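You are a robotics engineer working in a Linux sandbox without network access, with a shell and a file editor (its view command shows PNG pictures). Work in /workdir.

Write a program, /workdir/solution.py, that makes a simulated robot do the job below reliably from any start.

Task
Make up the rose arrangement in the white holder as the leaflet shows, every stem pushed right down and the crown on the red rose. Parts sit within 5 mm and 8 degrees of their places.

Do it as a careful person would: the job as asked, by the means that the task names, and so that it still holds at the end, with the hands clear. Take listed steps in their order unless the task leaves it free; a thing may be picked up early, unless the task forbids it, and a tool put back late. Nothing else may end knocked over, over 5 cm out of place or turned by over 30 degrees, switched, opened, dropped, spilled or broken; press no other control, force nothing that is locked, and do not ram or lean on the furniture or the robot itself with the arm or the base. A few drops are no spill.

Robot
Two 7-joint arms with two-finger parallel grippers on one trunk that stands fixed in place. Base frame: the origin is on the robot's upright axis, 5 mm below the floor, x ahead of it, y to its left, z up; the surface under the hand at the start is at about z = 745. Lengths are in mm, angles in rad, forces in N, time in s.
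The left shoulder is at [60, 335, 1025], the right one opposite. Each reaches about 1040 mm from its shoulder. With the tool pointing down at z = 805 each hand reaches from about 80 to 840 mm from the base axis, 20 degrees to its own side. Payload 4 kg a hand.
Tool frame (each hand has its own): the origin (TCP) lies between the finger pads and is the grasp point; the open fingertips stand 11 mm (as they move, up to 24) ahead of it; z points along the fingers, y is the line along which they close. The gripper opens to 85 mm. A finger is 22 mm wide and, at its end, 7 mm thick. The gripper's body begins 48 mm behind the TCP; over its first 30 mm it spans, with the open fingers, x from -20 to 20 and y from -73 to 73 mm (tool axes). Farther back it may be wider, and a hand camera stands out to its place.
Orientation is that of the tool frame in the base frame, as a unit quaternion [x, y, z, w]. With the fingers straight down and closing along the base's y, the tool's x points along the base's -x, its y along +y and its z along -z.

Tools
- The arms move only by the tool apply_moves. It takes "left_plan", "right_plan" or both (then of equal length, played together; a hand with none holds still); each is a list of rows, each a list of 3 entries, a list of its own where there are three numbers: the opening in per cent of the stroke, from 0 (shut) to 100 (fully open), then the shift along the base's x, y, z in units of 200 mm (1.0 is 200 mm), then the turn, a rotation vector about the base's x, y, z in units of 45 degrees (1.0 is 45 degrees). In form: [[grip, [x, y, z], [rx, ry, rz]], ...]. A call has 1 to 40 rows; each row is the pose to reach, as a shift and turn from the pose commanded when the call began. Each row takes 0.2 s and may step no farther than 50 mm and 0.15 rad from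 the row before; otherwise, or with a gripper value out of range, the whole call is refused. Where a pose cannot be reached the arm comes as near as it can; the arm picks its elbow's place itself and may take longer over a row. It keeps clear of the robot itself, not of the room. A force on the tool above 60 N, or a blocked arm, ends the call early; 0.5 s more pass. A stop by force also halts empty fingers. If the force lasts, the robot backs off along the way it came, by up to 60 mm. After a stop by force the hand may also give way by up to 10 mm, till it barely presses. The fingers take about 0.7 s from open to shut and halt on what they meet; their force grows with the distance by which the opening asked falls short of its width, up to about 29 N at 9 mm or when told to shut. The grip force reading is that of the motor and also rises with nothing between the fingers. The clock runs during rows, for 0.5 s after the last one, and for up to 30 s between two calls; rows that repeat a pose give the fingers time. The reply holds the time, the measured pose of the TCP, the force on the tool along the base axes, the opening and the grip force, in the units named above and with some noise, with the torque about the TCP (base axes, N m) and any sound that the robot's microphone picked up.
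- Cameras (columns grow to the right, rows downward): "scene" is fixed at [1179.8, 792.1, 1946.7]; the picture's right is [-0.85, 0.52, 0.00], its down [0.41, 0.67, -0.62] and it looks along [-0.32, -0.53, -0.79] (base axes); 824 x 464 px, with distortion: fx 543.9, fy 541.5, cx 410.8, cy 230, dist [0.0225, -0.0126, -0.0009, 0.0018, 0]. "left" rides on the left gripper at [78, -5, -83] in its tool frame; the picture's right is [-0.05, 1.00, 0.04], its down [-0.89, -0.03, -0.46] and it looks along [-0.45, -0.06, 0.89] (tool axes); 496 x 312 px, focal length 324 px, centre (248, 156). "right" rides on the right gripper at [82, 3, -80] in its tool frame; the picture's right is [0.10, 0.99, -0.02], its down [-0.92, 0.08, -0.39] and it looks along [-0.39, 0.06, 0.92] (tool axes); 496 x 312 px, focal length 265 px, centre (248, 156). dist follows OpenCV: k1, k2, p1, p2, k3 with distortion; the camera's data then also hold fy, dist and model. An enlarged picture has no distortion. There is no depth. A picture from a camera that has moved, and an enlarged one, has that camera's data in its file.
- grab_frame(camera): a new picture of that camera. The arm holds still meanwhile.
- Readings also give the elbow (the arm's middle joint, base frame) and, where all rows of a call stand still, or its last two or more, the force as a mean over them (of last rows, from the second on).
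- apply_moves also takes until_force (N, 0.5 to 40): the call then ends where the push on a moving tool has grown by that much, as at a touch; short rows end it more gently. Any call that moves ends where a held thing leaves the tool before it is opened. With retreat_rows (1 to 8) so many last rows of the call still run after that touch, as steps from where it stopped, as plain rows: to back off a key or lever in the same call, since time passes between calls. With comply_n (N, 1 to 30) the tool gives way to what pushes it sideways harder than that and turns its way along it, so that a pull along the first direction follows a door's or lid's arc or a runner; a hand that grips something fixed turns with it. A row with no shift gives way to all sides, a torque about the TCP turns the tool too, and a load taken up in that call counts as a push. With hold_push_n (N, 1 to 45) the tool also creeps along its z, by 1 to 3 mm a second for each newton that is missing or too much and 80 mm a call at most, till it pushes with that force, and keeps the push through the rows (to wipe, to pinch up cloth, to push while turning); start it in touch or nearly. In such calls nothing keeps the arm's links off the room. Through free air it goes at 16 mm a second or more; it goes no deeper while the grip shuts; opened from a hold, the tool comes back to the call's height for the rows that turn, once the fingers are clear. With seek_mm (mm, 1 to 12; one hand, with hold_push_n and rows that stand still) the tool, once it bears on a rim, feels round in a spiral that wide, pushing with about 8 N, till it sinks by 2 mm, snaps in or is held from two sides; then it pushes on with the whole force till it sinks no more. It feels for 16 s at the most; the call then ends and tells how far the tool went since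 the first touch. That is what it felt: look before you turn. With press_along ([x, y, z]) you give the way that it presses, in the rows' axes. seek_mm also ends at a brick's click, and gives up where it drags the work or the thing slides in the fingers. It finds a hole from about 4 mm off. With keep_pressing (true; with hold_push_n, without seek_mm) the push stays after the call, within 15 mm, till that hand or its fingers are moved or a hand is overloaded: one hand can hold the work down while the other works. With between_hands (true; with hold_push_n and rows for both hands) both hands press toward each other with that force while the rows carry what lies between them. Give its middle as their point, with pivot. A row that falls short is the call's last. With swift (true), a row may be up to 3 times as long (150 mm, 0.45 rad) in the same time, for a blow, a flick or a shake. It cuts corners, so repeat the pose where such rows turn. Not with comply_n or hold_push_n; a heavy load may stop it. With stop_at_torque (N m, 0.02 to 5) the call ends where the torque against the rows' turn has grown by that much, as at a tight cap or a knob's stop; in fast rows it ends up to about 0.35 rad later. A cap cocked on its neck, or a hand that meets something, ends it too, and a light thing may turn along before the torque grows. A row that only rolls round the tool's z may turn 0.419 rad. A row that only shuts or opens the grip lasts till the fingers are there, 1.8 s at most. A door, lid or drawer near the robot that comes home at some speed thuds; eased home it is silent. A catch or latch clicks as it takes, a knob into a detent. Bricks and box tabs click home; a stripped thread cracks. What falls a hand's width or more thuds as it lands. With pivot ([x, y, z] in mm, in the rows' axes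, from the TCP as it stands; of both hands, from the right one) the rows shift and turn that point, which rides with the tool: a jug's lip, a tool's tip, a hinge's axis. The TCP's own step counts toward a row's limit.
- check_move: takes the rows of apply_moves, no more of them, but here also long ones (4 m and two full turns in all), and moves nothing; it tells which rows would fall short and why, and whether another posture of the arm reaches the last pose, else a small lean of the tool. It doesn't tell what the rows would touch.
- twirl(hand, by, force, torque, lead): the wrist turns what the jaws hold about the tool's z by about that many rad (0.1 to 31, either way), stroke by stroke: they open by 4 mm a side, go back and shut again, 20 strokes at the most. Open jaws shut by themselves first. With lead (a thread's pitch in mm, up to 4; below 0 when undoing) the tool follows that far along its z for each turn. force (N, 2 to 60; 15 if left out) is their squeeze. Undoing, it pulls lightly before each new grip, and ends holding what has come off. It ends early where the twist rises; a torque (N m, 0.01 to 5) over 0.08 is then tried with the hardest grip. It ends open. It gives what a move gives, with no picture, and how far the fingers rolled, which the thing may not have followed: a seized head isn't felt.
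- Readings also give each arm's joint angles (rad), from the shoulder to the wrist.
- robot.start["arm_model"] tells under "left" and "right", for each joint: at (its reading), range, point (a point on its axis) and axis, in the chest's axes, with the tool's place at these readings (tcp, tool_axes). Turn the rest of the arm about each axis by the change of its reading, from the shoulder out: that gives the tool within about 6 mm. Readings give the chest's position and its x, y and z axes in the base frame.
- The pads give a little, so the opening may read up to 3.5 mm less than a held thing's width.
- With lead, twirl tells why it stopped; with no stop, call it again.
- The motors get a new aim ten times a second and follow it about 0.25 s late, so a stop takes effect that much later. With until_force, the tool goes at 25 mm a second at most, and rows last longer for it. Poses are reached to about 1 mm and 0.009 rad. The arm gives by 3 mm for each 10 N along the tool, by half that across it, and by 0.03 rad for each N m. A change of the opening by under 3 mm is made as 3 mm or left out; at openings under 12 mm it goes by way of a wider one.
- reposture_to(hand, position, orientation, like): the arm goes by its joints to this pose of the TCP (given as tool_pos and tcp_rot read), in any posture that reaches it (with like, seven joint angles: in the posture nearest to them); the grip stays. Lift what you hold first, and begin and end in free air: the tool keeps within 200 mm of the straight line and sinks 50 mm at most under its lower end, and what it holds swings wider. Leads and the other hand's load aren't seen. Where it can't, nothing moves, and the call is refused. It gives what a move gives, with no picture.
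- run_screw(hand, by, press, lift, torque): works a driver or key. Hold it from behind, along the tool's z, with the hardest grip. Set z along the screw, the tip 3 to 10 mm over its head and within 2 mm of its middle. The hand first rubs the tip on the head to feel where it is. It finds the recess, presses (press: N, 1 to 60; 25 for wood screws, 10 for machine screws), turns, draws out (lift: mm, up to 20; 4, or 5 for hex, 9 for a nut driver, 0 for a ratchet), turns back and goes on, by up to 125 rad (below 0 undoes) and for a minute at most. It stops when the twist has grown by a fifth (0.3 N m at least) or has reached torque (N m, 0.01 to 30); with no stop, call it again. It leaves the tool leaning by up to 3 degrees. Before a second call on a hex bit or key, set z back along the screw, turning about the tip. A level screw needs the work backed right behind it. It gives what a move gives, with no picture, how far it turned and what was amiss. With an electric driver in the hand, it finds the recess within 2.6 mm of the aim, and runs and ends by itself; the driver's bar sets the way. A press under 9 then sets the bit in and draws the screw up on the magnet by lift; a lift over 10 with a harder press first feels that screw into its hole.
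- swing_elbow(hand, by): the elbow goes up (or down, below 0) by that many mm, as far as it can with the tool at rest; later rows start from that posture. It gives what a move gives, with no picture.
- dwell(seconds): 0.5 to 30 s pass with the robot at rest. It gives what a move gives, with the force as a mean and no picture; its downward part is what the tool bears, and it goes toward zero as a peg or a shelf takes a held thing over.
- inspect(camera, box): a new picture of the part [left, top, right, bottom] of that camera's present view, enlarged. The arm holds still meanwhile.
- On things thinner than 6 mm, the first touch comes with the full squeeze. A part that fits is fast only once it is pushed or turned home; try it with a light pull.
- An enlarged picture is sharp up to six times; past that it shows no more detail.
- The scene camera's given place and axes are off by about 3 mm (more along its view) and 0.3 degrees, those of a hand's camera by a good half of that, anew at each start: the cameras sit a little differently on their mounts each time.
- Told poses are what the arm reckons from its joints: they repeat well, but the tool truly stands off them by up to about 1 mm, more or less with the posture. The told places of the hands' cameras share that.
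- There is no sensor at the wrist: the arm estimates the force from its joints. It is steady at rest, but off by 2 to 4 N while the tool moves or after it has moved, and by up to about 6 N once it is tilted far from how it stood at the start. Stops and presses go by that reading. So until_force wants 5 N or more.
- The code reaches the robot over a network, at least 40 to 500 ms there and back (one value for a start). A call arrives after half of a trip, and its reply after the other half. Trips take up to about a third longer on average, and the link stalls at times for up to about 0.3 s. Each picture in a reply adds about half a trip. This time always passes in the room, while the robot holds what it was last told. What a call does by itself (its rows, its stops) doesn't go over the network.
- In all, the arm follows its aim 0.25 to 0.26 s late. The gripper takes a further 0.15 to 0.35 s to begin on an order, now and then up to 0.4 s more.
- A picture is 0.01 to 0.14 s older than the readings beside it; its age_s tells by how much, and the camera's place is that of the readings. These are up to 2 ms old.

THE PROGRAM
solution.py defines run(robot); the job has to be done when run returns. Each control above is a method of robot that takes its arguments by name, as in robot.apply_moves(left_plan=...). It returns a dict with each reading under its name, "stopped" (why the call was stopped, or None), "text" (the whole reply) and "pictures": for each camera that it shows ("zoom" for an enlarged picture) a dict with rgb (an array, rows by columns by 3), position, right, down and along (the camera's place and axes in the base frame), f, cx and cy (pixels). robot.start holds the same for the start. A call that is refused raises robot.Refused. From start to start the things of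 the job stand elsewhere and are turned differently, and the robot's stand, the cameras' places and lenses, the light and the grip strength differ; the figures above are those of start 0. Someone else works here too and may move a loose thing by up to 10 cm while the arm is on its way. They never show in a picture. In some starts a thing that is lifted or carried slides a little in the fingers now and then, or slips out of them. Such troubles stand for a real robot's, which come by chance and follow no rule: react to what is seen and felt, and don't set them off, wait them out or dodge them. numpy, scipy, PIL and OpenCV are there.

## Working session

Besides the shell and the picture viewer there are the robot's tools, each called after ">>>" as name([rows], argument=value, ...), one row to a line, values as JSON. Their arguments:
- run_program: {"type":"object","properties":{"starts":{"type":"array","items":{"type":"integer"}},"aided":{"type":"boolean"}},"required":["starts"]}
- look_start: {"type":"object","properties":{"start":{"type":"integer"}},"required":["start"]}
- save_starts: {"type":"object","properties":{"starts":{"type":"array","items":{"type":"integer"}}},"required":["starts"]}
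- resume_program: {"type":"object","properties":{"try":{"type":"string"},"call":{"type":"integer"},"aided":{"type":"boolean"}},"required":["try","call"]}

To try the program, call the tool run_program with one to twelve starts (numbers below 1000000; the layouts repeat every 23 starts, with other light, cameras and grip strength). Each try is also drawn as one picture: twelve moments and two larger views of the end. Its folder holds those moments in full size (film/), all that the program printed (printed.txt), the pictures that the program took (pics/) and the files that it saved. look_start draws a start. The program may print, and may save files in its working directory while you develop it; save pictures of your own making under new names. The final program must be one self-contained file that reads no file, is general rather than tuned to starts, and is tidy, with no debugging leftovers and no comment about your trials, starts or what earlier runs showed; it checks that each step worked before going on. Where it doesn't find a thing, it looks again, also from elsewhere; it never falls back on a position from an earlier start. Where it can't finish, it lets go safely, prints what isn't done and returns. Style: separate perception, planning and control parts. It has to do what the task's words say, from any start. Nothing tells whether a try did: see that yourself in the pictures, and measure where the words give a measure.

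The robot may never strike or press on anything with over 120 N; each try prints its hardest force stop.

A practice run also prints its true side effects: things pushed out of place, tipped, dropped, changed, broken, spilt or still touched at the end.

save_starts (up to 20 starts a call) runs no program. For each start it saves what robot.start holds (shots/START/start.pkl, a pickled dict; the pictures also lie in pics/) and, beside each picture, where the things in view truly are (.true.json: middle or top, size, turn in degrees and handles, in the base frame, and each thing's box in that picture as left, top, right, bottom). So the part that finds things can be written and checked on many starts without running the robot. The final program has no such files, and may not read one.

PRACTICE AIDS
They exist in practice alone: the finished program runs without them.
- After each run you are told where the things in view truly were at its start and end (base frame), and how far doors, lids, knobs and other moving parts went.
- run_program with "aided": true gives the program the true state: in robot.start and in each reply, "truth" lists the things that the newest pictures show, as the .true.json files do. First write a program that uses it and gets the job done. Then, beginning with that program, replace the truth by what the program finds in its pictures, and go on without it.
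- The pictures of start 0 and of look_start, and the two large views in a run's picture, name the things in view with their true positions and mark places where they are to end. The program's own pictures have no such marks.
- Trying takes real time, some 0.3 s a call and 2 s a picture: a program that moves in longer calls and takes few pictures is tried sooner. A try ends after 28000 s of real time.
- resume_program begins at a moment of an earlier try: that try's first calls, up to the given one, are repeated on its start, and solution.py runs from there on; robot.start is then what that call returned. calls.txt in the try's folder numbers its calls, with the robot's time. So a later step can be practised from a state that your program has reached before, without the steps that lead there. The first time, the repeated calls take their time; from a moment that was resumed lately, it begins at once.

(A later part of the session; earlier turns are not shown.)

```bash
cd /workdir && cat src/40_kin.py src/44_route.py src/46_viewpoints.py src/48_grasps.py
```

```text
# ---------------------------------------------------------------- Planning: the arms' reach and routes

def fingertip_reach(opening):
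    """How far the fingertips stand ahead of the TCP."""
    return np.sqrt(57.5 ** 2 - (opening / 2 - 5.7) ** 2) - 33


def hand_balls(opening):
    """The gripper, its camera and the wrist as balls in the tool frame."""
    tip, face = fingertip_reach(opening), opening / 2
    knuckle, outer = np.array([face + 7.5, tip - 44.5]), np.array([face + 25.5, tip - 51])
    crank = np.array([56 + 0.08 * opening, -63 - 0.28 * opening])
    finger = [(x, face + 3.7, z, 4.2) for x in (-7.5, 0, 7.5) for z in np.linspace(tip - 3.5, tip - 35, 6)]
    finger += [(x, *yz, 7) for x in (-7, 7) for yz in [(face + 11, tip - 37), (face + 18, tip - 45)]]
    finger += [(x, *yz, 7.5) for x in (-7, 7) for yz in np.linspace(outer, crank, 4)]
    finger += [(x, *yz, 7) for x in (-13, 0, 13) for yz in np.linspace(knuckle, [13, -77], 5)[:-1]]
    body = [(0, y, z, 17) for y, z in ((0, -64), (-22, -78), (22, -78), (0, -90))]
    body += [(22 * np.cos(a), 22 * np.sin(a), -112, 17) for a in np.arange(6) * np.pi / 3]
    body += [(0, 0, z, r) for z, r in ((-140, 41), (-180, 41), (-220, 43), (-265, 48), (-310, 55))]
    body += [(-45, y, z, 15) for y in (-8, 8) for z in (-93, -111)]
    body += [(82, 0, -97, 22), (55, 0, -110, 11)]
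    body += [(x, y, -149, 16) for x in (48, 68) for y in (-35, -12, 12, 35)]
    return np.vstack([finger, np.multiply(finger, [1, -1, 1, 1]), np.add(body, [0, 0, 0, 5])])


class Kinematics:
    """One arm as a ball shoulder, a hinged elbow and a ball wrist."""

    SWIVELS = np.radians([0, -20, 20, -40, 40, -60, 60, -80, 80])

    def __init__(self, model, chest):
        points = np.array(model["point"] + [model["tcp"]], float)
        axes = unit(np.array(model["axis"], float))
        tool = np.array(model["tool_axes"], float).T
        for j, reading in enumerate(model["at"]):
            back = turn(-reading * axes[j])
            points[j + 1:] = (points[j + 1:] - points[j]) @ back.T + points[j]
            axes[j + 1:] = axes[j + 1:] @ back.T
            tool = back @ tool
        frame = axes_from(points[7] - points[5], np.cross(axes[1], points[7] - points[5]))
        self.signs = np.sign([axes[j] @ frame[:, 2 - j % 2] for j in range(7)])
        heights = (points - points[0]) @ frame[:, 2]
        self.upper, self.fore, self.hand = np.diff(heights[[1, 3, 5, 7]])
        self.shoulder = chest.point(*(points[0] + heights[1] * frame[:, 2]))
        self.frame = chest.r @ frame
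        self.tool = frame.T @ tool
        self.limits = np.array(model["range"], float)
        self.side = np.sign(self.shoulder[1])

    @staticmethod
    def _euler(r):
        """z-y-z angles of rotation matrices, the middle one positive."""
        first = np.arctan2(r[..., 1, 2], r[..., 0, 2])
        last = np.arctan2(r[..., 2, 1], -r[..., 2, 0])
        return first, np.arccos(np.clip(r[..., 2, 2], -1, 1)), last

    def forward(self, joints):
        """Tool pose, elbow and wrist for joint angles (..., 7)."""
        angles = np.asarray(joints, float) * self.signs
        r, frames = self.frame, []
        for j in range(7):
            r = r @ turn(angles[..., j, None] * np.eye(3)[2 - j % 2])
            frames.append(r)
        elbow = self.shoulder + self.upper * frames[1][..., 2]
        wrist = elbow + self.fore * frames[3][..., 2]
        return Pose(wrist + self.hand * r[..., 2], r @ self.tool), elbow, wrist

    def postures(self, pose):
        """Joint angles (..., swivel, 7) for tool poses, and how awkward each is (inf: out of range)."""
        flange = pose.r @ self.tool.T
        span = pose.p - self.hand * flange[..., 2] - self.shoulder
        length = norm(span)[..., None]
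        line = unit(span)[..., None, :]
        top = unit(across(UP, line))
        out = np.cos(self.SWIVELS)[:, None] * top + np.sin(self.SWIVELS)[:, None] * np.cross(top, line)
        lift = np.arccos(np.clip((self.upper ** 2 + length ** 2 - self.fore ** 2) / (2 * self.upper * length), -1, 1))
        bend = np.arccos(np.clip((length ** 2 - self.upper ** 2 - self.fore ** 2) / (2 * self.upper * self.fore), -1, 1))
        hinge = np.cross(out, line)

        def link(angle):
            z = np.cos(angle)[..., None] * line + np.sin(angle)[..., None] * out
            return np.stack([np.cross(hinge, z), hinge, z], axis=-1)

        shoulder = self._euler(self.frame.T @ link(lift))
        wrist = self._euler(np.swapaxes(link(lift - bend), -1, -2) @ flange[..., None, :, :])
        behind = np.abs(shoulder[2]) > np.pi / 2 + 0.4
        shoulder = (wrap(shoulder[0] + np.pi * behind), np.where(behind, -1, 1) * shoulder[1],
                    wrap(shoulder[2] + np.pi * behind))
        joints = np.stack([*shoulder, bend + 0 * wrist[0], *wrist], axis=-1) * self.signs
        room = np.minimum(joints - self.limits[:, 0], self.limits[:, 1] - joints)
        room[..., 3] = np.minimum(room[..., 3], joints[..., 3] - 0.25)
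        room[..., 5] = np.minimum(room[..., 5], np.abs(joints[..., 5]) - 0.1)
        inward = np.maximum(0, -self.side * self.SWIVELS)
        cost = 0.5 * self.SWIVELS ** 2 + inward ** 2 + 6 * np.sum(np.maximum(0, 0.5 - room) ** 2, axis=-1)
        elbow = self.shoulder + self.upper * link(lift)[..., 2]
        return joints, np.where((room.min(axis=-1) > 0.1) & (norm(elbow[..., :2]) > 170), cost, np.inf)

    def solids(self, joints, spare):
        """The arm in a posture as an obstacle."""
        tool, elbow, wrist = self.forward(joints)
        rods = [(self.shoulder, elbow, 48), (elbow, wrist, 45), (wrist, tool.point(0, 0, -110), 45),
                (tool.point(0, -50, -60), tool.point(0, 50, -60), 20), (tool.point(0, -20, -10), tool.point(0, 20, -10), 22),
                (tool.point(62, 0, -150), tool.point(80, 0, -97), 32)]
        return [Rod(a, b, radius + spare) for a, b, radius in rods]

    def forearm_gap(self, joints, solids, floor):
        _, elbow, wrist = self.forward(joints)
        balls = np.array([(0, 0, z, 55) for z in np.linspace(0, self.fore, 6)])
        return clearance(Pose(wrist, axes_from(elbow - wrist)), balls, solids, floor)


def follow(kinematics, path, joints):
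    """Postures along a path of poses, each near the given joint angles; None where the arm can't follow."""
    options, cost = kinematics.postures(path)
    strayed = np.abs(options - joints[:, None])[..., 3:].max(axis=-1)
    cost = np.where(strayed < 1.5, cost + 0.3 * norm(options - joints[:, None]) ** 2, np.inf)
    if not np.isfinite(cost.min(axis=1)[2:-1]).all():
        return None
    chosen = options[np.arange(len(joints)), cost.argmin(axis=1)]
    return np.where(np.isfinite(cost.min(axis=1))[:, None], chosen, joints)


def plan_route(kinematics, start, joints, goal, posture, balls, solids, floor):
    """The shortest of some arched ways to the goal that keeps clear: (poses, postures, gap), or None."""
    size = max(np.abs(posture - joints).max() / 0.12, norm(goal.p - start.p) / 20, 14)
    t = np.linspace(0, 1, int(size) + 1)[:, None]
    swept = joints + t * (posture - joints)
    free = kinematics.forward(swept)[0]
    straight = start.p + t * (goal.p - start.p)
    swung = free.p + (1 - t) * (start.p - free.p[0]) + t * (goal.p - free.p[-1])
    axes = turn((1 - t) * turn_between(free.r[0], start.r) + t * turn_between(free.r[-1], goal.r)) @ free.r
    direct = turn(t * turn_between(start.r, goal.r)) @ start.r
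    if norm(turn_between(axes, direct)).max() < 0.6:
        axes = direct
    arch = np.sin(np.pi * t)
    inward = unit(across(kinematics.shoulder - straight, UP))
    wanted = min(20.0, clearance(Pose(straight, axes)[[0, -1]], balls, solids, floor).min() - 0.5)
    best = None
    for lift in (0, 40, 90, 150, 220):
        for line in (straight, straight + 70 * arch * inward, swung, straight + 160 * arch * inward):
            path = Pose(line + lift * np.minimum(1, 1.6 * arch) * UP, axes)
            postures = follow(kinematics, path, swept)
            if postures is None:
                continue
            gap = min(clearance(path, balls, solids, floor).min(), kinematics.forearm_gap(postures[2:], solids, floor).min() + 15)
            if gap >= wanted:
                return path, postures, np.inf
            if best is None or gap > best[2]:
                best = path, postures, gap
    return best


# ---------------------------------------------------------------- Planning: where to look from

def sight_is_free(eyes, targets, solids, spare=12.0):
    """Whether nothing stands between eyes and targets, leaving out the last bit before the target."""
    steps = spare + (norm(eyes - targets)[..., None] - spare) * np.linspace(0, 1, 40) ** 2
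    points = np.asarray(targets)[..., None, :] + steps[..., None] * unit(eyes - targets)[..., None, :]
    return distance_to(solids, points).min(axis=-1) > 2


def backdrop_is_free(eyes, targets, solids):
    return sight_is_free(targets + 500 * unit(targets - eyes), targets, solids)


def eyes_around(target, distances, elevations):
    """Camera places on shells round a target."""
    azimuth, elevation, distance = np.meshgrid(circle(24), np.radians(elevations), distances)
    ways = heading(azimuth) * np.cos(elevation)[..., None] + np.sin(elevation)[..., None] * UP
    return np.unique((target + distance[..., None] * ways).reshape(-1, 3).round(1), axis=0)


def viewpoints(kinematics, joints, mount, balls, target, eyes, eye_cost, solids, floor, roll=0.0):
    """Tool poses and postures that aim a hand's camera at the target from one of the eyes, best first."""
    eye_cost = np.where(norm(eyes - kinematics.shoulder) < 900, eye_cost, np.inf)
    usable = cheapest(eye_cost, 200)
    if not len(usable):
        return []
    rolls = turn(np.outer(circle(18), UP)) @ turn([-0.12, 0, 0])
    axes = axes_from(target - eyes[usable])[:, None] @ rolls
    tools = Pose(np.repeat(eyes[usable], len(rolls), axis=0), axes.reshape(-1, 3, 3)) @ mount.inverse()
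    options, cost = kinematics.postures(tools)
    cost += 0.15 * norm(options - joints) + (1.0 if roll else 0.04) * (options[..., 6] - roll) ** 2
    order = cheapest(cost.min(axis=1) + np.repeat(eye_cost[usable], len(rolls)), 700)
    postures = options[order, cost[order].argmin(axis=1)]
    if len(order):
        clear = (clearance(tools[order], balls, solids, floor) > 25) & (kinematics.forearm_gap(postures, solids, floor) > 10)
        order, postures = order[clear], postures[clear]
    return [(tools[order[k]], postures[k]) for k in (0, 5, 20, 80, 200) if k < len(order)]


def resting_poses(kinematics, work, eye):
    """Poses and postures out to an arm's own side, those first that are far from the work and don't hide it from an eye."""
    ways = heading(kinematics.side * np.linspace(0.6, 1.9, 6))
    poses = Pose(kinematics.shoulder + 380 * ways + 110 * UP, axes_from(-UP, ways))
    options, cost = kinematics.postures(poses)
    postures = options[np.arange(len(ways)), cost.argmin(axis=1)]
    arms = [kinematics.solids(posture, 15) for posture in postures]
    cost = [3 * np.mean(~sight_is_free(eye, work, arm)) + 3 * ramp(norm(across(work - place, UP)).min(), 450, 150) + 0.05 * k
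            for k, (arm, place) in enumerate(zip(arms, poses.p))]
    return [(poses[k], postures[k]) for k in np.argsort(cost)]


# ---------------------------------------------------------------- Planning: grasps and transfers

APPROACH = 60.0  # how far a hand comes in along its fingers
DETOUR = 12.0  # the cost of laying a part down to take it again


class Grip:
    """A way to take a kind of part, as tool poses in the part's frame that lean by various angles about the closing line."""

    def __init__(self, point, closing, along, depth, width, play, leans, best, turns, seats=True, cost=0.0):
        leans = np.radians(leans)
        axes = axes_from(along, np.cross(closing, along)) @ turn(np.outer(-leans, [0, 1, 0]))
        self.holds = Pose(point - (fingertip_reach(width) - depth) * axes[..., 2], axes)
        self.costs = cost + 1.5 * np.abs(leans - np.radians(best))
        self.width, self.opening, self.seats = width, width + 2 * play, seats
        self.release = width + min(2 * play, 6 if width > 20 else 12)
        self.spins = upright(np.zeros((1, 3)), circle(turns))


def grips(kind):
    """A positive lean tips the part's lower end towards the hand's camera. Some grips serve only to move a part."""
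    x, y = np.eye(3)[:2]
    if isinstance(kind, Frill):
        down, normal = turn(kind.slope * y) @ -UP, turn(kind.slope * y) @ x
        return [Grip(kind.radius * x + kind.middle * UP, side * normal, down, 22, 4, 12, range(-30, 31, 15), 0, 36) for side in (1, -1)]
    if isinstance(kind, Crown):
        return [Grip(0.65 * kind.length * UP, y, -UP, 8, 2 * kind.radius, 9, range(-30, 31, 10), 0, 24)]
    if isinstance(kind, Butterfly):
        return [Grip(kind.middle * UP, y, -UP, 12, kind.thickness, 9, range(-50, 51, 10), 10, 2),
                Grip((kind.length - 9) * UP, x, -UP, 11, 2 * kind.radius, 5, range(-50, 51, 10), 0, 2, cost=1)]
    head = partial(Grip, kind.middle * UP, y, -UP, 11, kind.thickness)
    return [head(6.5, range(-65, 76, 10), 18, 36), head(3.5, range(-65, 76, 10), 18, 36, cost=1.5),
            head(5, [*range(-125, -70, 15), *range(80, 126, 15)], 90, 36, False)] + [
        Grip(height * UP, y, -UP, 6, 2 * STEM_RADIUS, play, range(75, 286, 15), 120, 36, False, cost)
        for height, play, cost in ((kind.stem - 18, 8, 1), (kind.stem - 15, 3.5, 3), (12, 3.5, 4))]


def part_balls(kind):
    """A part as balls in its own frame."""
    if isinstance(kind, Frill):
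        rings = [(kind.foot + 1, 5, 5, 40), ((kind.foot + kind.radius) / 2, kind.middle / 2, 5, 30), (kind.radius, kind.middle, 5, 40)]
    elif isinstance(kind, Crown):
        rings = [(kind.radius - 7, 5, 5, 10), (kind.radius - 5, kind.length - 5, 5, 10)]
    else:
        rings = [(0, height, STEM_RADIUS, 1) for height in np.linspace(STEM_RADIUS, kind.stem, 8)]
        if isinstance(kind, Rose):
            rings += [(kind.radius - 12, kind.middle, 12, 8), (0, kind.length - 11, 11, 1)]
        else:
            rings += [(kind.radius - 4, kind.length - 4, 4, 2), (kind.radius - 9, kind.stem + 4, 4, 2)]
    return np.array([(*(out * heading(angle) + height * UP), size) for out, height, size, count in rings for angle in circle(count)])


class Reach:
    """The best tool poses of an arm for each hold: those in reach, with room for the hand on its way in and out."""

    def __init__(self, kinematics, tools, opening, rise, solids, floor, extra=0.0, least=1.2):
        self.tools, self.postures = tools, np.zeros(tools.p.shape[:-1] + (7,))
        self.cost = np.where(tools.z[..., 2] < -0.1, extra, np.inf)
        alive = np.isfinite(self.cost)
        if alive.any():
            options, cost = kinematics.postures(tools[alive])
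            for shift in (-APPROACH * tools.z[alive], rise):
                nearby, awkward = kinematics.postures(tools[alive].shifted(shift))
                cost = np.where(np.abs(nearby - options).max(axis=-1) < 1.2, np.maximum(cost, awkward), np.inf)
            self.postures[alive] = options[np.arange(len(cost)), cost.argmin(axis=1)]
            self.cost[alive] += cost.min(axis=1)
        gaps, balls, back = np.full(self.cost.shape, 6.0), hand_balls(opening), -APPROACH * tools.z
        for shift in (0, back / 4, back / 2, back, rise / 4, rise / 2, rise):
            alive = np.isfinite(self.cost) & (gaps > least)
            gaps[alive] = np.minimum(gaps[alive], clearance(tools.shifted(shift)[alive], balls, solids, floor, 6))
        self.cost += np.where(gaps > least, 3 * ramp(gaps, 6, 1) ** 2, np.inf)
        alive = np.isfinite(self.cost)
        if alive.any():
            self.cost[alive] += np.where(kinematics.forearm_gap(self.postures[alive], solids, floor) > 10, 0, np.inf)


def spun(parts, spins, holds):
    """Tool poses (hold, part and spin) for each hold on each of the parts in each of its like turns."""
    return joined([parts[:, None] @ spins])[None] @ holds[:, None]


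def way_out(thing, scene):
    """The shift that lifts a part off its place: straight up unless something overhangs it."""
    if thing.stands:
        return 55 * unit(thing.pose.z + UP)
    ways = np.vstack([UP] + [unit(heading(circle(12)) * lean + UP) for lean in (0.4, 1, 2.5)])
    path = thing.pose.shifted(ways[:, None] * np.linspace(18, 70, 6)[:, None])
    gaps = clearance(path, part_balls(thing.kind), scene.solids(thing), -np.inf, 4).min(axis=1)
    return 60 * ways[np.argmax(gaps + 2 * ways[:, 2])]


@dataclass
class Pick:
    cost: float
    hand: str
    thing: Thing
    grip: Grip
    tool: Pose
    posture: np.ndarray
    rise: np.ndarray
    direct: bool


@dataclass
class Put:
    tool: Pose
    posture: np.ndarray
    place: object = None
    short: float = 0.0


class Planner:
    """Chooses which hand takes which part how, and where it puts it."""

    def __init__(self, scene, kinematics):
        self.scene, self.kinematics = scene, kinematics
        self.failed = {hand: [] for hand in HANDS}

    def _distrust(self, hand, tools):
        """A cost on tool poses like those that have gone wrong."""
        return sum(1.5 * (norm(tools.p - bad.p) < 15) * ramp(dot(tools.x, bad.x) + dot(tools.z, bad.z), 1.6, 2) for bad in self.failed[hand])

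    def _seatings(self, hand, kind, grip, holds):
        """Ways to seat a part, which may be let go short of home once its stem is well in; and their (place, short)."""
        scene = self.scene
        choices = [(place, short) for place in scene.open_places(kind) for short in ((0, 12, 24) if kind.stem else (0,))]
        seats = joined([scene.seat(place).shifted(short * UP) for place, short in choices])
        choices = [choice for choice in choices for _ in grip.spins.p]
        tools = spun(seats, grip.spins, holds)
        extra = np.array([(short > 0) + short / 20 for _, short in choices]) + self._distrust(hand, tools)
        return Reach(self.kinematics[hand], tools, grip.release, 80 * UP, scene.solids(), scene.table, extra, 2), choices

    def _takings(self, hand, thing, grip, rise):
        tools = spun(thing.pose[None], grip.spins, grip.holds)
        extra = grip.costs[:, None] + self._distrust(hand, tools) + 2 * np.abs(tools.y[..., 2]) * bool(thing.kind.stem)
        return Reach(self.kinematics[hand], tools, grip.opening, rise, self.scene.solids(thing), self.scene.table, extra)

    def pick(self, things, hand_costs):
        """The best grasp on one of the things that lets it be seated; failing that, one that lets it be laid down anew."""
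        kind, picks = things[0].kind, []
        rises = [way_out(thing, self.scene) for thing in things]
        for grip in grips(kind):
            if any(pick.cost < grip.costs.min() + (1.5 if grip.seats else DETOUR) for pick in picks):
                break
            for hand, hand_cost in hand_costs.items():
                takings = [self._takings(hand, thing, grip, rise) for thing, rise in zip(things, rises)]
                useful = np.any([np.isfinite(taking.cost).any(axis=1) for taking in takings], axis=0)
                onward = np.full(len(useful), np.inf)
                if grip.seats and useful.any():
                    onward[useful] = self._seatings(hand, kind, grip, grip.holds[useful])[0].cost.min(axis=1)
                for thing, rise, taking in zip(things, rises, takings):
                    aside = np.inf if thing.stands else DETOUR + 3 * (1 + taking.tools.z[..., 2])
                    cost = taking.cost + np.minimum(onward[:, None], aside) + hand_cost
                    best = np.unravel_index(cost.argmin(), cost.shape)
                    picks.append(Pick(cost[best], hand, thing, grip, taking.tools[best], taking.postures[best], rise,
                                      np.isfinite(onward[best[0]])))
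        best = min(picks, key=lambda pick: pick.cost + 6 * pick.thing.stands)
        return best if np.isfinite(best.cost) else None

    def seat(self, hand, joints, kind, grip, hold):
        """Where and how to seat a part that is held so."""
        reach, choices = self._seatings(hand, kind, grip, hold[None])
        cost = reach.cost[0] + 0.15 * norm(reach.postures[0] - joints)
        best = cost.argmin()
        return Put(reach.tools[0, best], reach.postures[0, best], *choices[best]) if np.isfinite(cost[best]) else None

    def _rests(self, kind):
        """Poses in which a part can be left on free spots of the table, with their costs."""
        scene = self.scene
        spots = grid_around(scene.foot, 450, 45)
        room = np.min([distance_to(scene.solids(), spots + height * UP) for height in (20, 70, 120)], axis=0) - kind.radius
        cost = np.where(room > 25, 3 * ramp(room, 80, 25), np.inf) + np.maximum(0, 35 - scene.over_table(spots)) / 8
        chosen = cheapest(np.where(cost < 10, cost, np.inf), 24)
        rests = upright(spots[chosen], circle(12) if kind.stem else [0])
        cost = np.repeat(cost[chosen], 12 if kind.stem else 1)
        if kind.stem:
            raised = np.radians([0, 15, 30, 47])
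            axes = turn(np.outer(np.pi / 2 + raised, [0, 1, 0]))
            rests = joined([rests[:, None] @ Pose(kind.thickness / 2 * UP - kind.middle * axes[..., 2], axes)])
            cost = (cost[:, None] + 6 * raised).ravel()
        return rests, np.where(clearance(rests, part_balls(kind), scene.solids(), -np.inf) > 12, cost, np.inf)

    def lay_down(self, hand, joints, kind, grip, hold):
        """Where and how to put a held part on the table so that it can be taken again and seated."""
        rests, extra = self._rests(kind)
        tools = spun(rests, grip.spins, hold[None])
        extra = np.repeat(extra, len(grip.spins.p)) + 3 * np.abs(tools.y[0, :, 2])
        usable = np.flatnonzero(np.isfinite(extra) & (tools.z[0, :, 2] < -0.3) & (np.abs(tools.y[0, :, 2]) < 0.45))
        if not len(usable):
            return None
        reach = Reach(self.kinematics[hand], tools[0, usable], grip.opening, 60 * UP, self.scene.solids(), self.scene.table - 2, extra[usable])
        cost, rest_of = reach.cost + 0.1 * norm(reach.postures - joints), usable // len(grip.spins.p)
        order = cheapest(cost, len(cost))
        again = grips(kind)[0]
        onward = {taker: self._seatings(taker, kind, again, again.holds)[0].cost.min(axis=1, keepdims=True) for taker in HANDS}
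        best, lowest = None, np.inf
        for k in order[np.sort(np.unique(rest_of[order], return_index=True)[1])][:90]:
            if cost[k] + 1 > lowest:
                break
            thing = Thing(kind, rests[rest_of[k]])
            total = cost[k] + min(DETOUR, *((self._takings(taker, thing, again, 60 * UP).cost + onward[taker]).min() for taker in HANDS))
            if total < lowest:
                best, lowest = Put(reach.tools[k], reach.postures[k]), total
        return best

    def station(self, hand, start, put, kind, hold, balls, mount, eye):
        """A pose and posture close to a put, where the hand's own camera and an eye see the held part against a plain ground."""
        scene, kinematics = self.scene, self.kinematics[hand]
        ring = np.vstack([np.zeros(3)] + [radius * heading(circle(18)) for radius in (90, 140, 190)])
        tips = np.vstack([scene.holder.top + ring + height * UP for height in (50, 90, 130)])
        tools = put.tool.shifted(tips - (put.tool @ hold.inverse()).p)
        options, cost = kinematics.postures(tools)
        cost = cost + 0.5 * norm(options - put.posture)
        postures, cost = options[np.arange(len(tips)), cost.argmin(axis=1)], cost.min(axis=1)
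        cost += np.where(clearance(tools, balls, scene.solids(), scene.table) > 22, 0, np.inf)
        cost += 6 * ramp(scene.over_table(tips), 50, -40) + (norm(tools.p - put.tool.p) + 0.3 * norm(tools.p - start.p)) / 200
        marks = tips + np.array([0, 0.4 * kind.length])[:, None, None] * UP
        if kind.tone != LIGHT:
            alike = solids_of(thing for thing in scene.fixtures + scene.loose if kind.tone == WARM or thing is not scene.block)
            for eyes, weight in (((tools @ mount).p, 3), (eye, 1)):
                cost += weight * np.mean(~backdrop_is_free(eyes, marks, scene.holder.solids()), axis=0)
                cost += weight * np.mean(~backdrop_is_free(eyes, marks, alike), axis=0) / 3
        for k in cheapest(cost, 40):
            cost[k] -= 1.5 * sight_is_free(eye, marks[:, k], kinematics.solids(postures[k], 5)).all()
        best = cost.argmin()
        return (tools[best], postures[best]) if np.isfinite(cost[best]) else (put.tool.shifted(130 * UP), put.posture)
```

```bash
cd /workdir && cat src/60_arm.py src/62_cameras.py exp/rec.py exp/e5.py lib.py t_plan.py
```

```text
class Trouble(Exception):
    """A step didn't go as planned."""


class Arm:
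    """Moves one arm and keeps its latest readings."""

    ROW_TURN = 0.14

    def __init__(self, robot, hand, readings):
        self.robot, self.hand, self.readings = robot, hand, readings
        chest = Pose(readings["chest position"], np.array(readings["chest axes"]).T)
        self.kinematics = Kinematics(readings["arm_model"][hand], chest)
        self.opening = min(self.width, 85.0)
        self.load = np.zeros((0, 4))

    pose = property(lambda self: Pose(self.readings[self.hand + "_tool_pos"],
                                      Rotation.from_quat(self.readings[self.hand + "_tcp_rot"]).as_matrix()))
    joints = property(lambda self: np.array(self.readings[self.hand + "_joint angles"]))
    width = property(lambda self: self.readings[self.hand + "_width"])
    force = property(lambda self: np.array(self.readings[self.hand + "_ft_force"]))

    def solids(self):
        """The arm as an obstacle for the other one."""
        _, elbow, wrist = self.kinematics.forward(self.joints)
        pose = self.pose
        return [Rod(self.kinematics.shoulder, elbow, 65), Rod(elbow, wrist, 65), Rod(wrist, pose.point(0, 0, -40), 80),
                Rod(pose.point(70, 0, -150), pose.point(80, 0, -95), 45)]

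    def _note(self, reply):
        self.readings.update({key: value for key, value in reply.items() if key != "pictures"})
        return reply["stopped"]

    def _rows(self, poses, step):
        """Rows that lead through the poses in steps that the robot takes."""
        start = last = self.pose
        rows = []
        for pose in poses:
            twist = turn_between(last.r, pose.r)
            count = max(1, int(np.ceil(max(norm(pose.p - last.p) / step, norm(twist) / self.ROW_TURN))))
            for t in np.arange(1, count + 1) / count:
                shift = last.p + t * (pose.p - last.p) - start.p
                swing = turn_between(start.r, turn(t * twist) @ last.r)
                if rows and swing @ rows[-1][2] < -5:
                    swing = swing - 2 * np.pi * unit(swing)
                rows.append([self.opening / 0.85, (shift / 200).tolist(), (swing / (np.pi / 4)).tolist()])
            last = pose
        return rows

    def _play(self, rows, **options):
        return self._note(self.robot.apply_moves(**{self.hand + "_plan": rows}, **options))

    def line(self, goal, step=25.0, **options):
        """Goes straight to a pose; gives why it was stopped, if it was."""
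        return self._play(self._rows([goal], max(step, norm(goal.p - self.pose.p) / 39)), **options)

    def grip(self, opening):
        self.opening = float(np.clip(opening, 0, 85))
        return self._play([[self.opening / 0.85, [0, 0, 0], [0, 0, 0]]] * 3)

    def is_at(self, goal, within=4.0):
        return norm(self.pose.p - goal.p) < within and norm(turn_between(self.pose.r, goal.r)) < 0.05

    def reposture(self, goal, posture):
        try:
            return self._note(self.robot.reposture_to(
                hand=self.hand, position=goal.p.tolist(), orientation=Rotation.from_matrix(goal.r).as_quat().tolist(),
                like=posture.tolist()))
        except self.robot.Refused as refusal:
            raise Trouble(f"the {self.hand} arm can't change its posture: {refusal}") from None

    def run(self, path, postures):
        """Follows a planned route: by rows where the robot finds them in reach, else by its joints."""
        strides = np.maximum(norm(np.diff(path.p, axis=0)) / 45, norm(turn_between(path.r[:-1], path.r[1:])) / self.ROW_TURN)
        rows_before = np.concatenate([[0], np.cumsum(np.ceil(strides))])
        done = 0
        while done < len(strides):
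            end = max(done + 1, np.searchsorted(rows_before, rows_before[done] + 37) - 1)
            rows = self._rows([path[i] for i in range(done + 1, end + 1)], 45)
            if "fall short" in self.robot.check_move(**{self.hand + "_plan": rows})["text"]:
                end = min(done + 8, len(strides))
                stopped = self.reposture(path[end], postures[end])
            else:
                stopped = self._play(rows)
            if stopped or not self.is_at(path[end], 8):
                raise Trouble(f"the {self.hand} arm stopped on its way: {stopped}")
            done = end

    def travel(self, goal, solids, floor, posture=None):
        """Goes through free air to a pose, and ends in about the given or the easiest posture."""
        if posture is None:
            options, cost = self.kinematics.postures(goal)
            if not np.isfinite(cost.min()):
                raise Trouble(f"a pose is out of the {self.hand} arm's reach")
            posture = options[np.argmin(cost + 0.1 * norm(options - self.joints))]
        balls = np.vstack([hand_balls(self.width), self.load])
        route = plan_route(self.kinematics, self.pose, self.joints, goal, posture, balls, solids, floor)
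        if route is None or route[2] < 4:
            raise Trouble(f"there is no clear way for the {self.hand} arm")
        self.run(*route[:2])
        if norm(np.subtract(*self.kinematics.forward([self.joints, posture])[1])) > 90:
            self.reposture(goal, posture)


class Cameras:
    """Takes pictures, and keeps how each camera truly sits against what the robot tells."""

    def __init__(self, robot, arms):
        self.robot, self.arms = robot, arms
        self.corrections = {name: Pose(np.zeros(3), np.eye(3)) for name in HANDS + ("scene",)}
        given = robot.start["pictures"]
        self.first = {name: View(given[name], name, self.corrections) if name in given else self.whole(name)
                      for name in self.corrections}
        self.mounts = {hand: arms[hand].pose.inverse() @ self.first[hand].told for hand in HANDS}

    def _view(self, picture, camera):
        return View(picture, camera, self.corrections)

    def whole(self, camera):
        return self._view(self.robot.grab_frame(camera=camera)["pictures"][camera], camera)

    def close_up(self, camera, points, margin):
        """An enlarged picture that takes in the points and a margin (mm) round them."""
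        lens = self.first[camera]
        pose = self.arms[camera].pose @ self.mounts[camera] if camera in HANDS else lens.told
        pixels, scale = lens.project(np.atleast_2d(points), pose @ self.corrections[camera])
        low = np.clip((pixels - margin * scale[:, None]).min(axis=0), 0, lens.size - 30)
        high = np.clip((pixels + margin * scale[:, None]).max(axis=0), low + 30, lens.size)
        if np.max((high - low) / lens.size) > 0.9:
            return self.whole(camera)
        box = [int(value) for value in (*low, *high)]
        return self._view(self.robot.inspect(camera=camera, box=box)["pictures"]["zoom"], camera)

import pickle, time
LOG=[]
def _record(self,picture,camera,_old=Cameras._view):
    rd=self.arms['left'].readings
    LOG.append(dict(pic={k:v for k,v in picture.items() if k!='rgb'},png=cv2.imencode('.png',np.ascontiguousarray(picture['rgb']))[1],camera=camera,tag=TAG[0],
       rd={k:v for k,v in rd.items() if k.startswith(('left_','right_','time'))}))
    return _old(self,picture,camera)
TAG=['']
Cameras._view=_record
def dump(robot): pickle.dump(dict(start=dict(robot.start),log=LOG),open('log.pkl','wb'))
def run(robot):
    rd=dict(robot.start); A={h:Arm(robot,h,rd) for h in HANDS}; C=Cameras(robot,A)
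    T=robot.start['truth']; g=lambda n:[t for t in T if n in t['name']]
    ho=g('holder')[0]; H=np.array([*ho['centre'][:2],ho['foot_top_z'][1]],float); z0=ho['foot_top_z'][0]
    B=np.mean([t['centre'] for t in g('stem rose')],axis=0); B[2]=z0
    oth=lambda h:A['left' if h=='right' else 'right']
    def look(h,target,want,floor=1005,roll=0):
        a=A[h]; d=norm(want-target); eyes=eyes_around(target,[d*.9,d,d*1.15],[45,55,65,75,85]); t=time.time()
        for pose,q,c in viewpoints(a.kinematics,a.joints,C.mounts[h],target,eyes,norm(eyes-want)/100,oth(h).solids(),floor,roll):
            try: a.travel(pose,oth(h).solids(),floor,q); return
            except Trouble as e: print('trouble',e)
        print('no view')
    def park(h):
        a=A[h]; k=a.kinematics; b=bearing(H-k.shoulder)+k.side*1.15; b=k.side*max(k.side*b,.7)
        t=time.time(); a.travel(Pose(k.shoulder+400*heading(b)+90*UP,axes_from(-UP,heading(b))),oth(h).solids(),950)
    try:
        first='left' if norm(B-A['left'].kinematics.shoulder)>norm(B-A['right'].kinematics.shoulder) else 'right'
        for h in HANDS: A[h].grip(14)
        park(oth(first).hand)
        for h in (first,oth(first).hand):
            b=bearing(A[h].kinematics.shoulder-H); TAG[0]='holder'
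            for da in (-1,1):
                look(h,H,H+130*heading(b+da)+370*UP,roll=da*1.2); C.whole(h); C.close_up(h,H,90)
            look(h,H,H+20*heading(b)+190*UP,880,1.2); C.close_up(h,H,75); look(h,H,H+20*heading(b)+190*UP,880,-1.2); C.close_up(h,H,75)
            if h==first: park(h)
        b=bearing(A[h].kinematics.shoulder-B); TAG[0]='block'; A[h].line(A[h].pose.shifted(100*UP))
        for da in (0,2.1,-2.1):
            look(h,B+60*heading(b+da),B+170*heading(b+da)+430*UP); C.whole(h)
        park(h); TAG[0]='scene'
        C.whole('scene'); C.close_up('scene',H,100); C.close_up('scene',B,300); C.close_up('scene',H,480)
    finally: dump(robot)
import glob as _g
for _f in sorted(_g.glob('/workdir/src/*.py')): exec(compile(open(_f).read(),_f,'exec'))
from sv import load,DIRS
from mont import mont
import sys,time,pickle
def views_of(L):
    M={n:Mounting() for n in HANDS+('scene',)}
    V=[]
    for e in L['log']:
        v=View(e['pic'],M[e['camera']]); v.tag=e['tag']; v.rd=e['rd']; v.camera=e['camera']; V.append(v)
    return V,M
def truth(L,n): return [t for t in L['start']['truth'] if n in t['name']]
def bgr(v): return v.rgb[:,:,::-1].copy()
def grey(m): return cv2.cvtColor((np.clip(np.nan_to_num(m),0,1)*255).astype(np.uint8),cv2.COLOR_GRAY2BGR)
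def survey(d):
    L=load(d); V,M=views_of(L); ho=truth(L,'holder')[0]
    H=Holder(np.array([*ho['centre'][:2],844.])+[15,-15,0]); S=[]
    for v in V:
        if v.project(H.top)[1]<1.2 or not v.shows(H.top): continue
        s=Sighting(v,H,45,0.1 if S else np.pi/3)
        if len(s.numbers)>=6: S.append(s); H.top,H.yaw=s.top,s.yaw
    calibrate(H,S,M); return L,V,H
def dots(im,v,pts,c=(0,0,255),r=1,k=1):
    for p in v.project(np.reshape(pts,(-1,3)))[0]:
        if np.abs(p).max()<5000: cv2.circle(im,tuple(((p*k+(k-1)/2)*16).round().astype(int)),int(r*16),c,-1,cv2.LINE_AA,4)
def draw(v,things,k=1):
    im=cv2.resize(bgr(v),None,fx=k,fy=k,interpolation=cv2.INTER_CUBIC)
    for t in things:
        if t is None: continue
        for s in t.solids():
            if isinstance(s,Lathe):
                if isinstance(t.kind,Frill): dots(im,v,t.pose.place(t.kind.radius*heading(circle(40))+t.kind.middle*UP),(0,0,255),1,k)
                else: dots(im,v,outline(v,s.pose[None],s.section,24)[0],(255,0,0) if 'red' in t.kind.name else (0,0,255),1,k)
            elif isinstance(s,Rod): dots(im,v,np.linspace(s.a,s.b,4),(255,0,255),1,k)
            else: dots(im,v,s.pose.place(np.array(np.meshgrid(*[[-1,1]]*3)).reshape(3,-1).T*s.half),(255,0,0),1.5,k)
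    return im
def compare(L,things):
    T=[t for t in L['start']['truth'] if 'holder' not in t['name'] and any(w in t['name'] for w in ('rose','butterfly','crown','frill','stem block'))]; out=[]
    for t in things:
        if t is None: out.append('NONE'); continue
        if t.kind.name=='leaflet': continue
        c=t.pose.point(0,0,t.kind.half[2] if t.kind.name=='block' else t.kind.length/2); C=[x for x in T if t.kind.name.split()[0] in x['name']]
        x=min(C,key=lambda x:norm(x['centre']-c)) if C else None
        if x is None or norm(x['centre']-c)>15: out.append('EXTRA %s %s'%(t.kind.name,c.round())); continue
        T.remove(x); out.append('%s%.1f/%d'%(t.kind.name[:3],norm(x['centre']-c),np.degrees(angle_between(t.pose.z,UP))-x['tilt']))
    return ' '.join(out+['MISSING %s %s t%d'%(x['name'],x['centre'],x['tilt']) for x in T])
from lib import *
import tab
def scene_of(i):
    T=tab.load(i); g=lambda n:[t for t in T if n in t['name']]; ho=g('holder')[0]; s=ho['size'][0]/180
    H=Holder(np.array([*ho['centre'][:2],ho['foot_top_z'][1]],float)); H.scale=s; H.yaw=np.radians(ho['yaw']); S=Scene(H)
    for t in g('stem block'): S.block=Thing(Block(s),Pose([*t['centre'][:2],S.table],turn(np.radians(t['yaw'])*UP)))
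    for n,k in (('frill',S.frill),('cream',S.cream),('red stem',S.red),('butterfly',S.butterfly),('crown',S.crown)):
        for t in g(n):
            R=turn(np.radians(t['yaw'])*UP)
            if t['tilt']>20: R=R@turn([np.radians(t['tilt']),0,0])
            th=Thing(k,Pose(np.array(t['centre'])-R[:,2]*k.length/2,R)); th.stands=bool(k.stem) and t['tilt']<20; S.loose.append(th)
    S.ground=np.vstack([S.ground]+[t.middle for t in S.loose]); return S
def play(S,st,name):
    chest=Pose(st['chest position'],np.array(st['chest axes']).T); K={h:Kinematics(st['arm_model'][h],chest) for h in HANDS}; P=Planner(S,K); out=[]; t0=time.time(); last='left'
    for kind in S.steps:
        n=0
        while S.open_places(kind) and S.spares(kind):
            n+=1; p=P.pick(S.spares(kind),{h:.7*(h!=last) for h in HANDS})
            if p is None or n>12: out.append('FAIL '+kind.name+str([(t.middle.round(),t.pose.z) for t in S.spares(kind)])); break
            last=p.hand; hold=p.thing.pose.inverse()@p.tool; S.loose.remove(p.thing); g=np.degrees(np.arctan2(-hold.r[2,0],-hold.r[2,2]))
            if p.direct:
                put=P.seat(p.hand,p.posture,kind,p.grip,hold); S.seated[put.place]=Thing(kind,S.seat(put.place))
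                out.append('%s%s%s%d/%d(%.0f)'%(p.hand[0].upper(),kind.name[:2],'' if p.thing.stands else '_',round(g),put.short,p.cost))
            else:
                put=P.lay_down(p.hand,p.posture,kind,p.grip,hold)
                if put is None: out.append('NOLAY'); break
                S.loose.append(Thing(kind,put.tool@hold.inverse())); out.append('%sLAY%d,w%d,t%d(%.0f)'%(p.hand[0].upper(),g,p.grip.opening,np.degrees(angle_between(S.loose[-1].pose.z,UP)),p.cost))
        if kind is S.red and S.open_places(kind): break
    print(name,round(time.time()-t0),' '.join(out),flush=True)
if __name__=='__main__':
  for n in sys.argv[1:]: play(*pickle.load(open(f'scenes/{n}.pkl','rb')),n)
```

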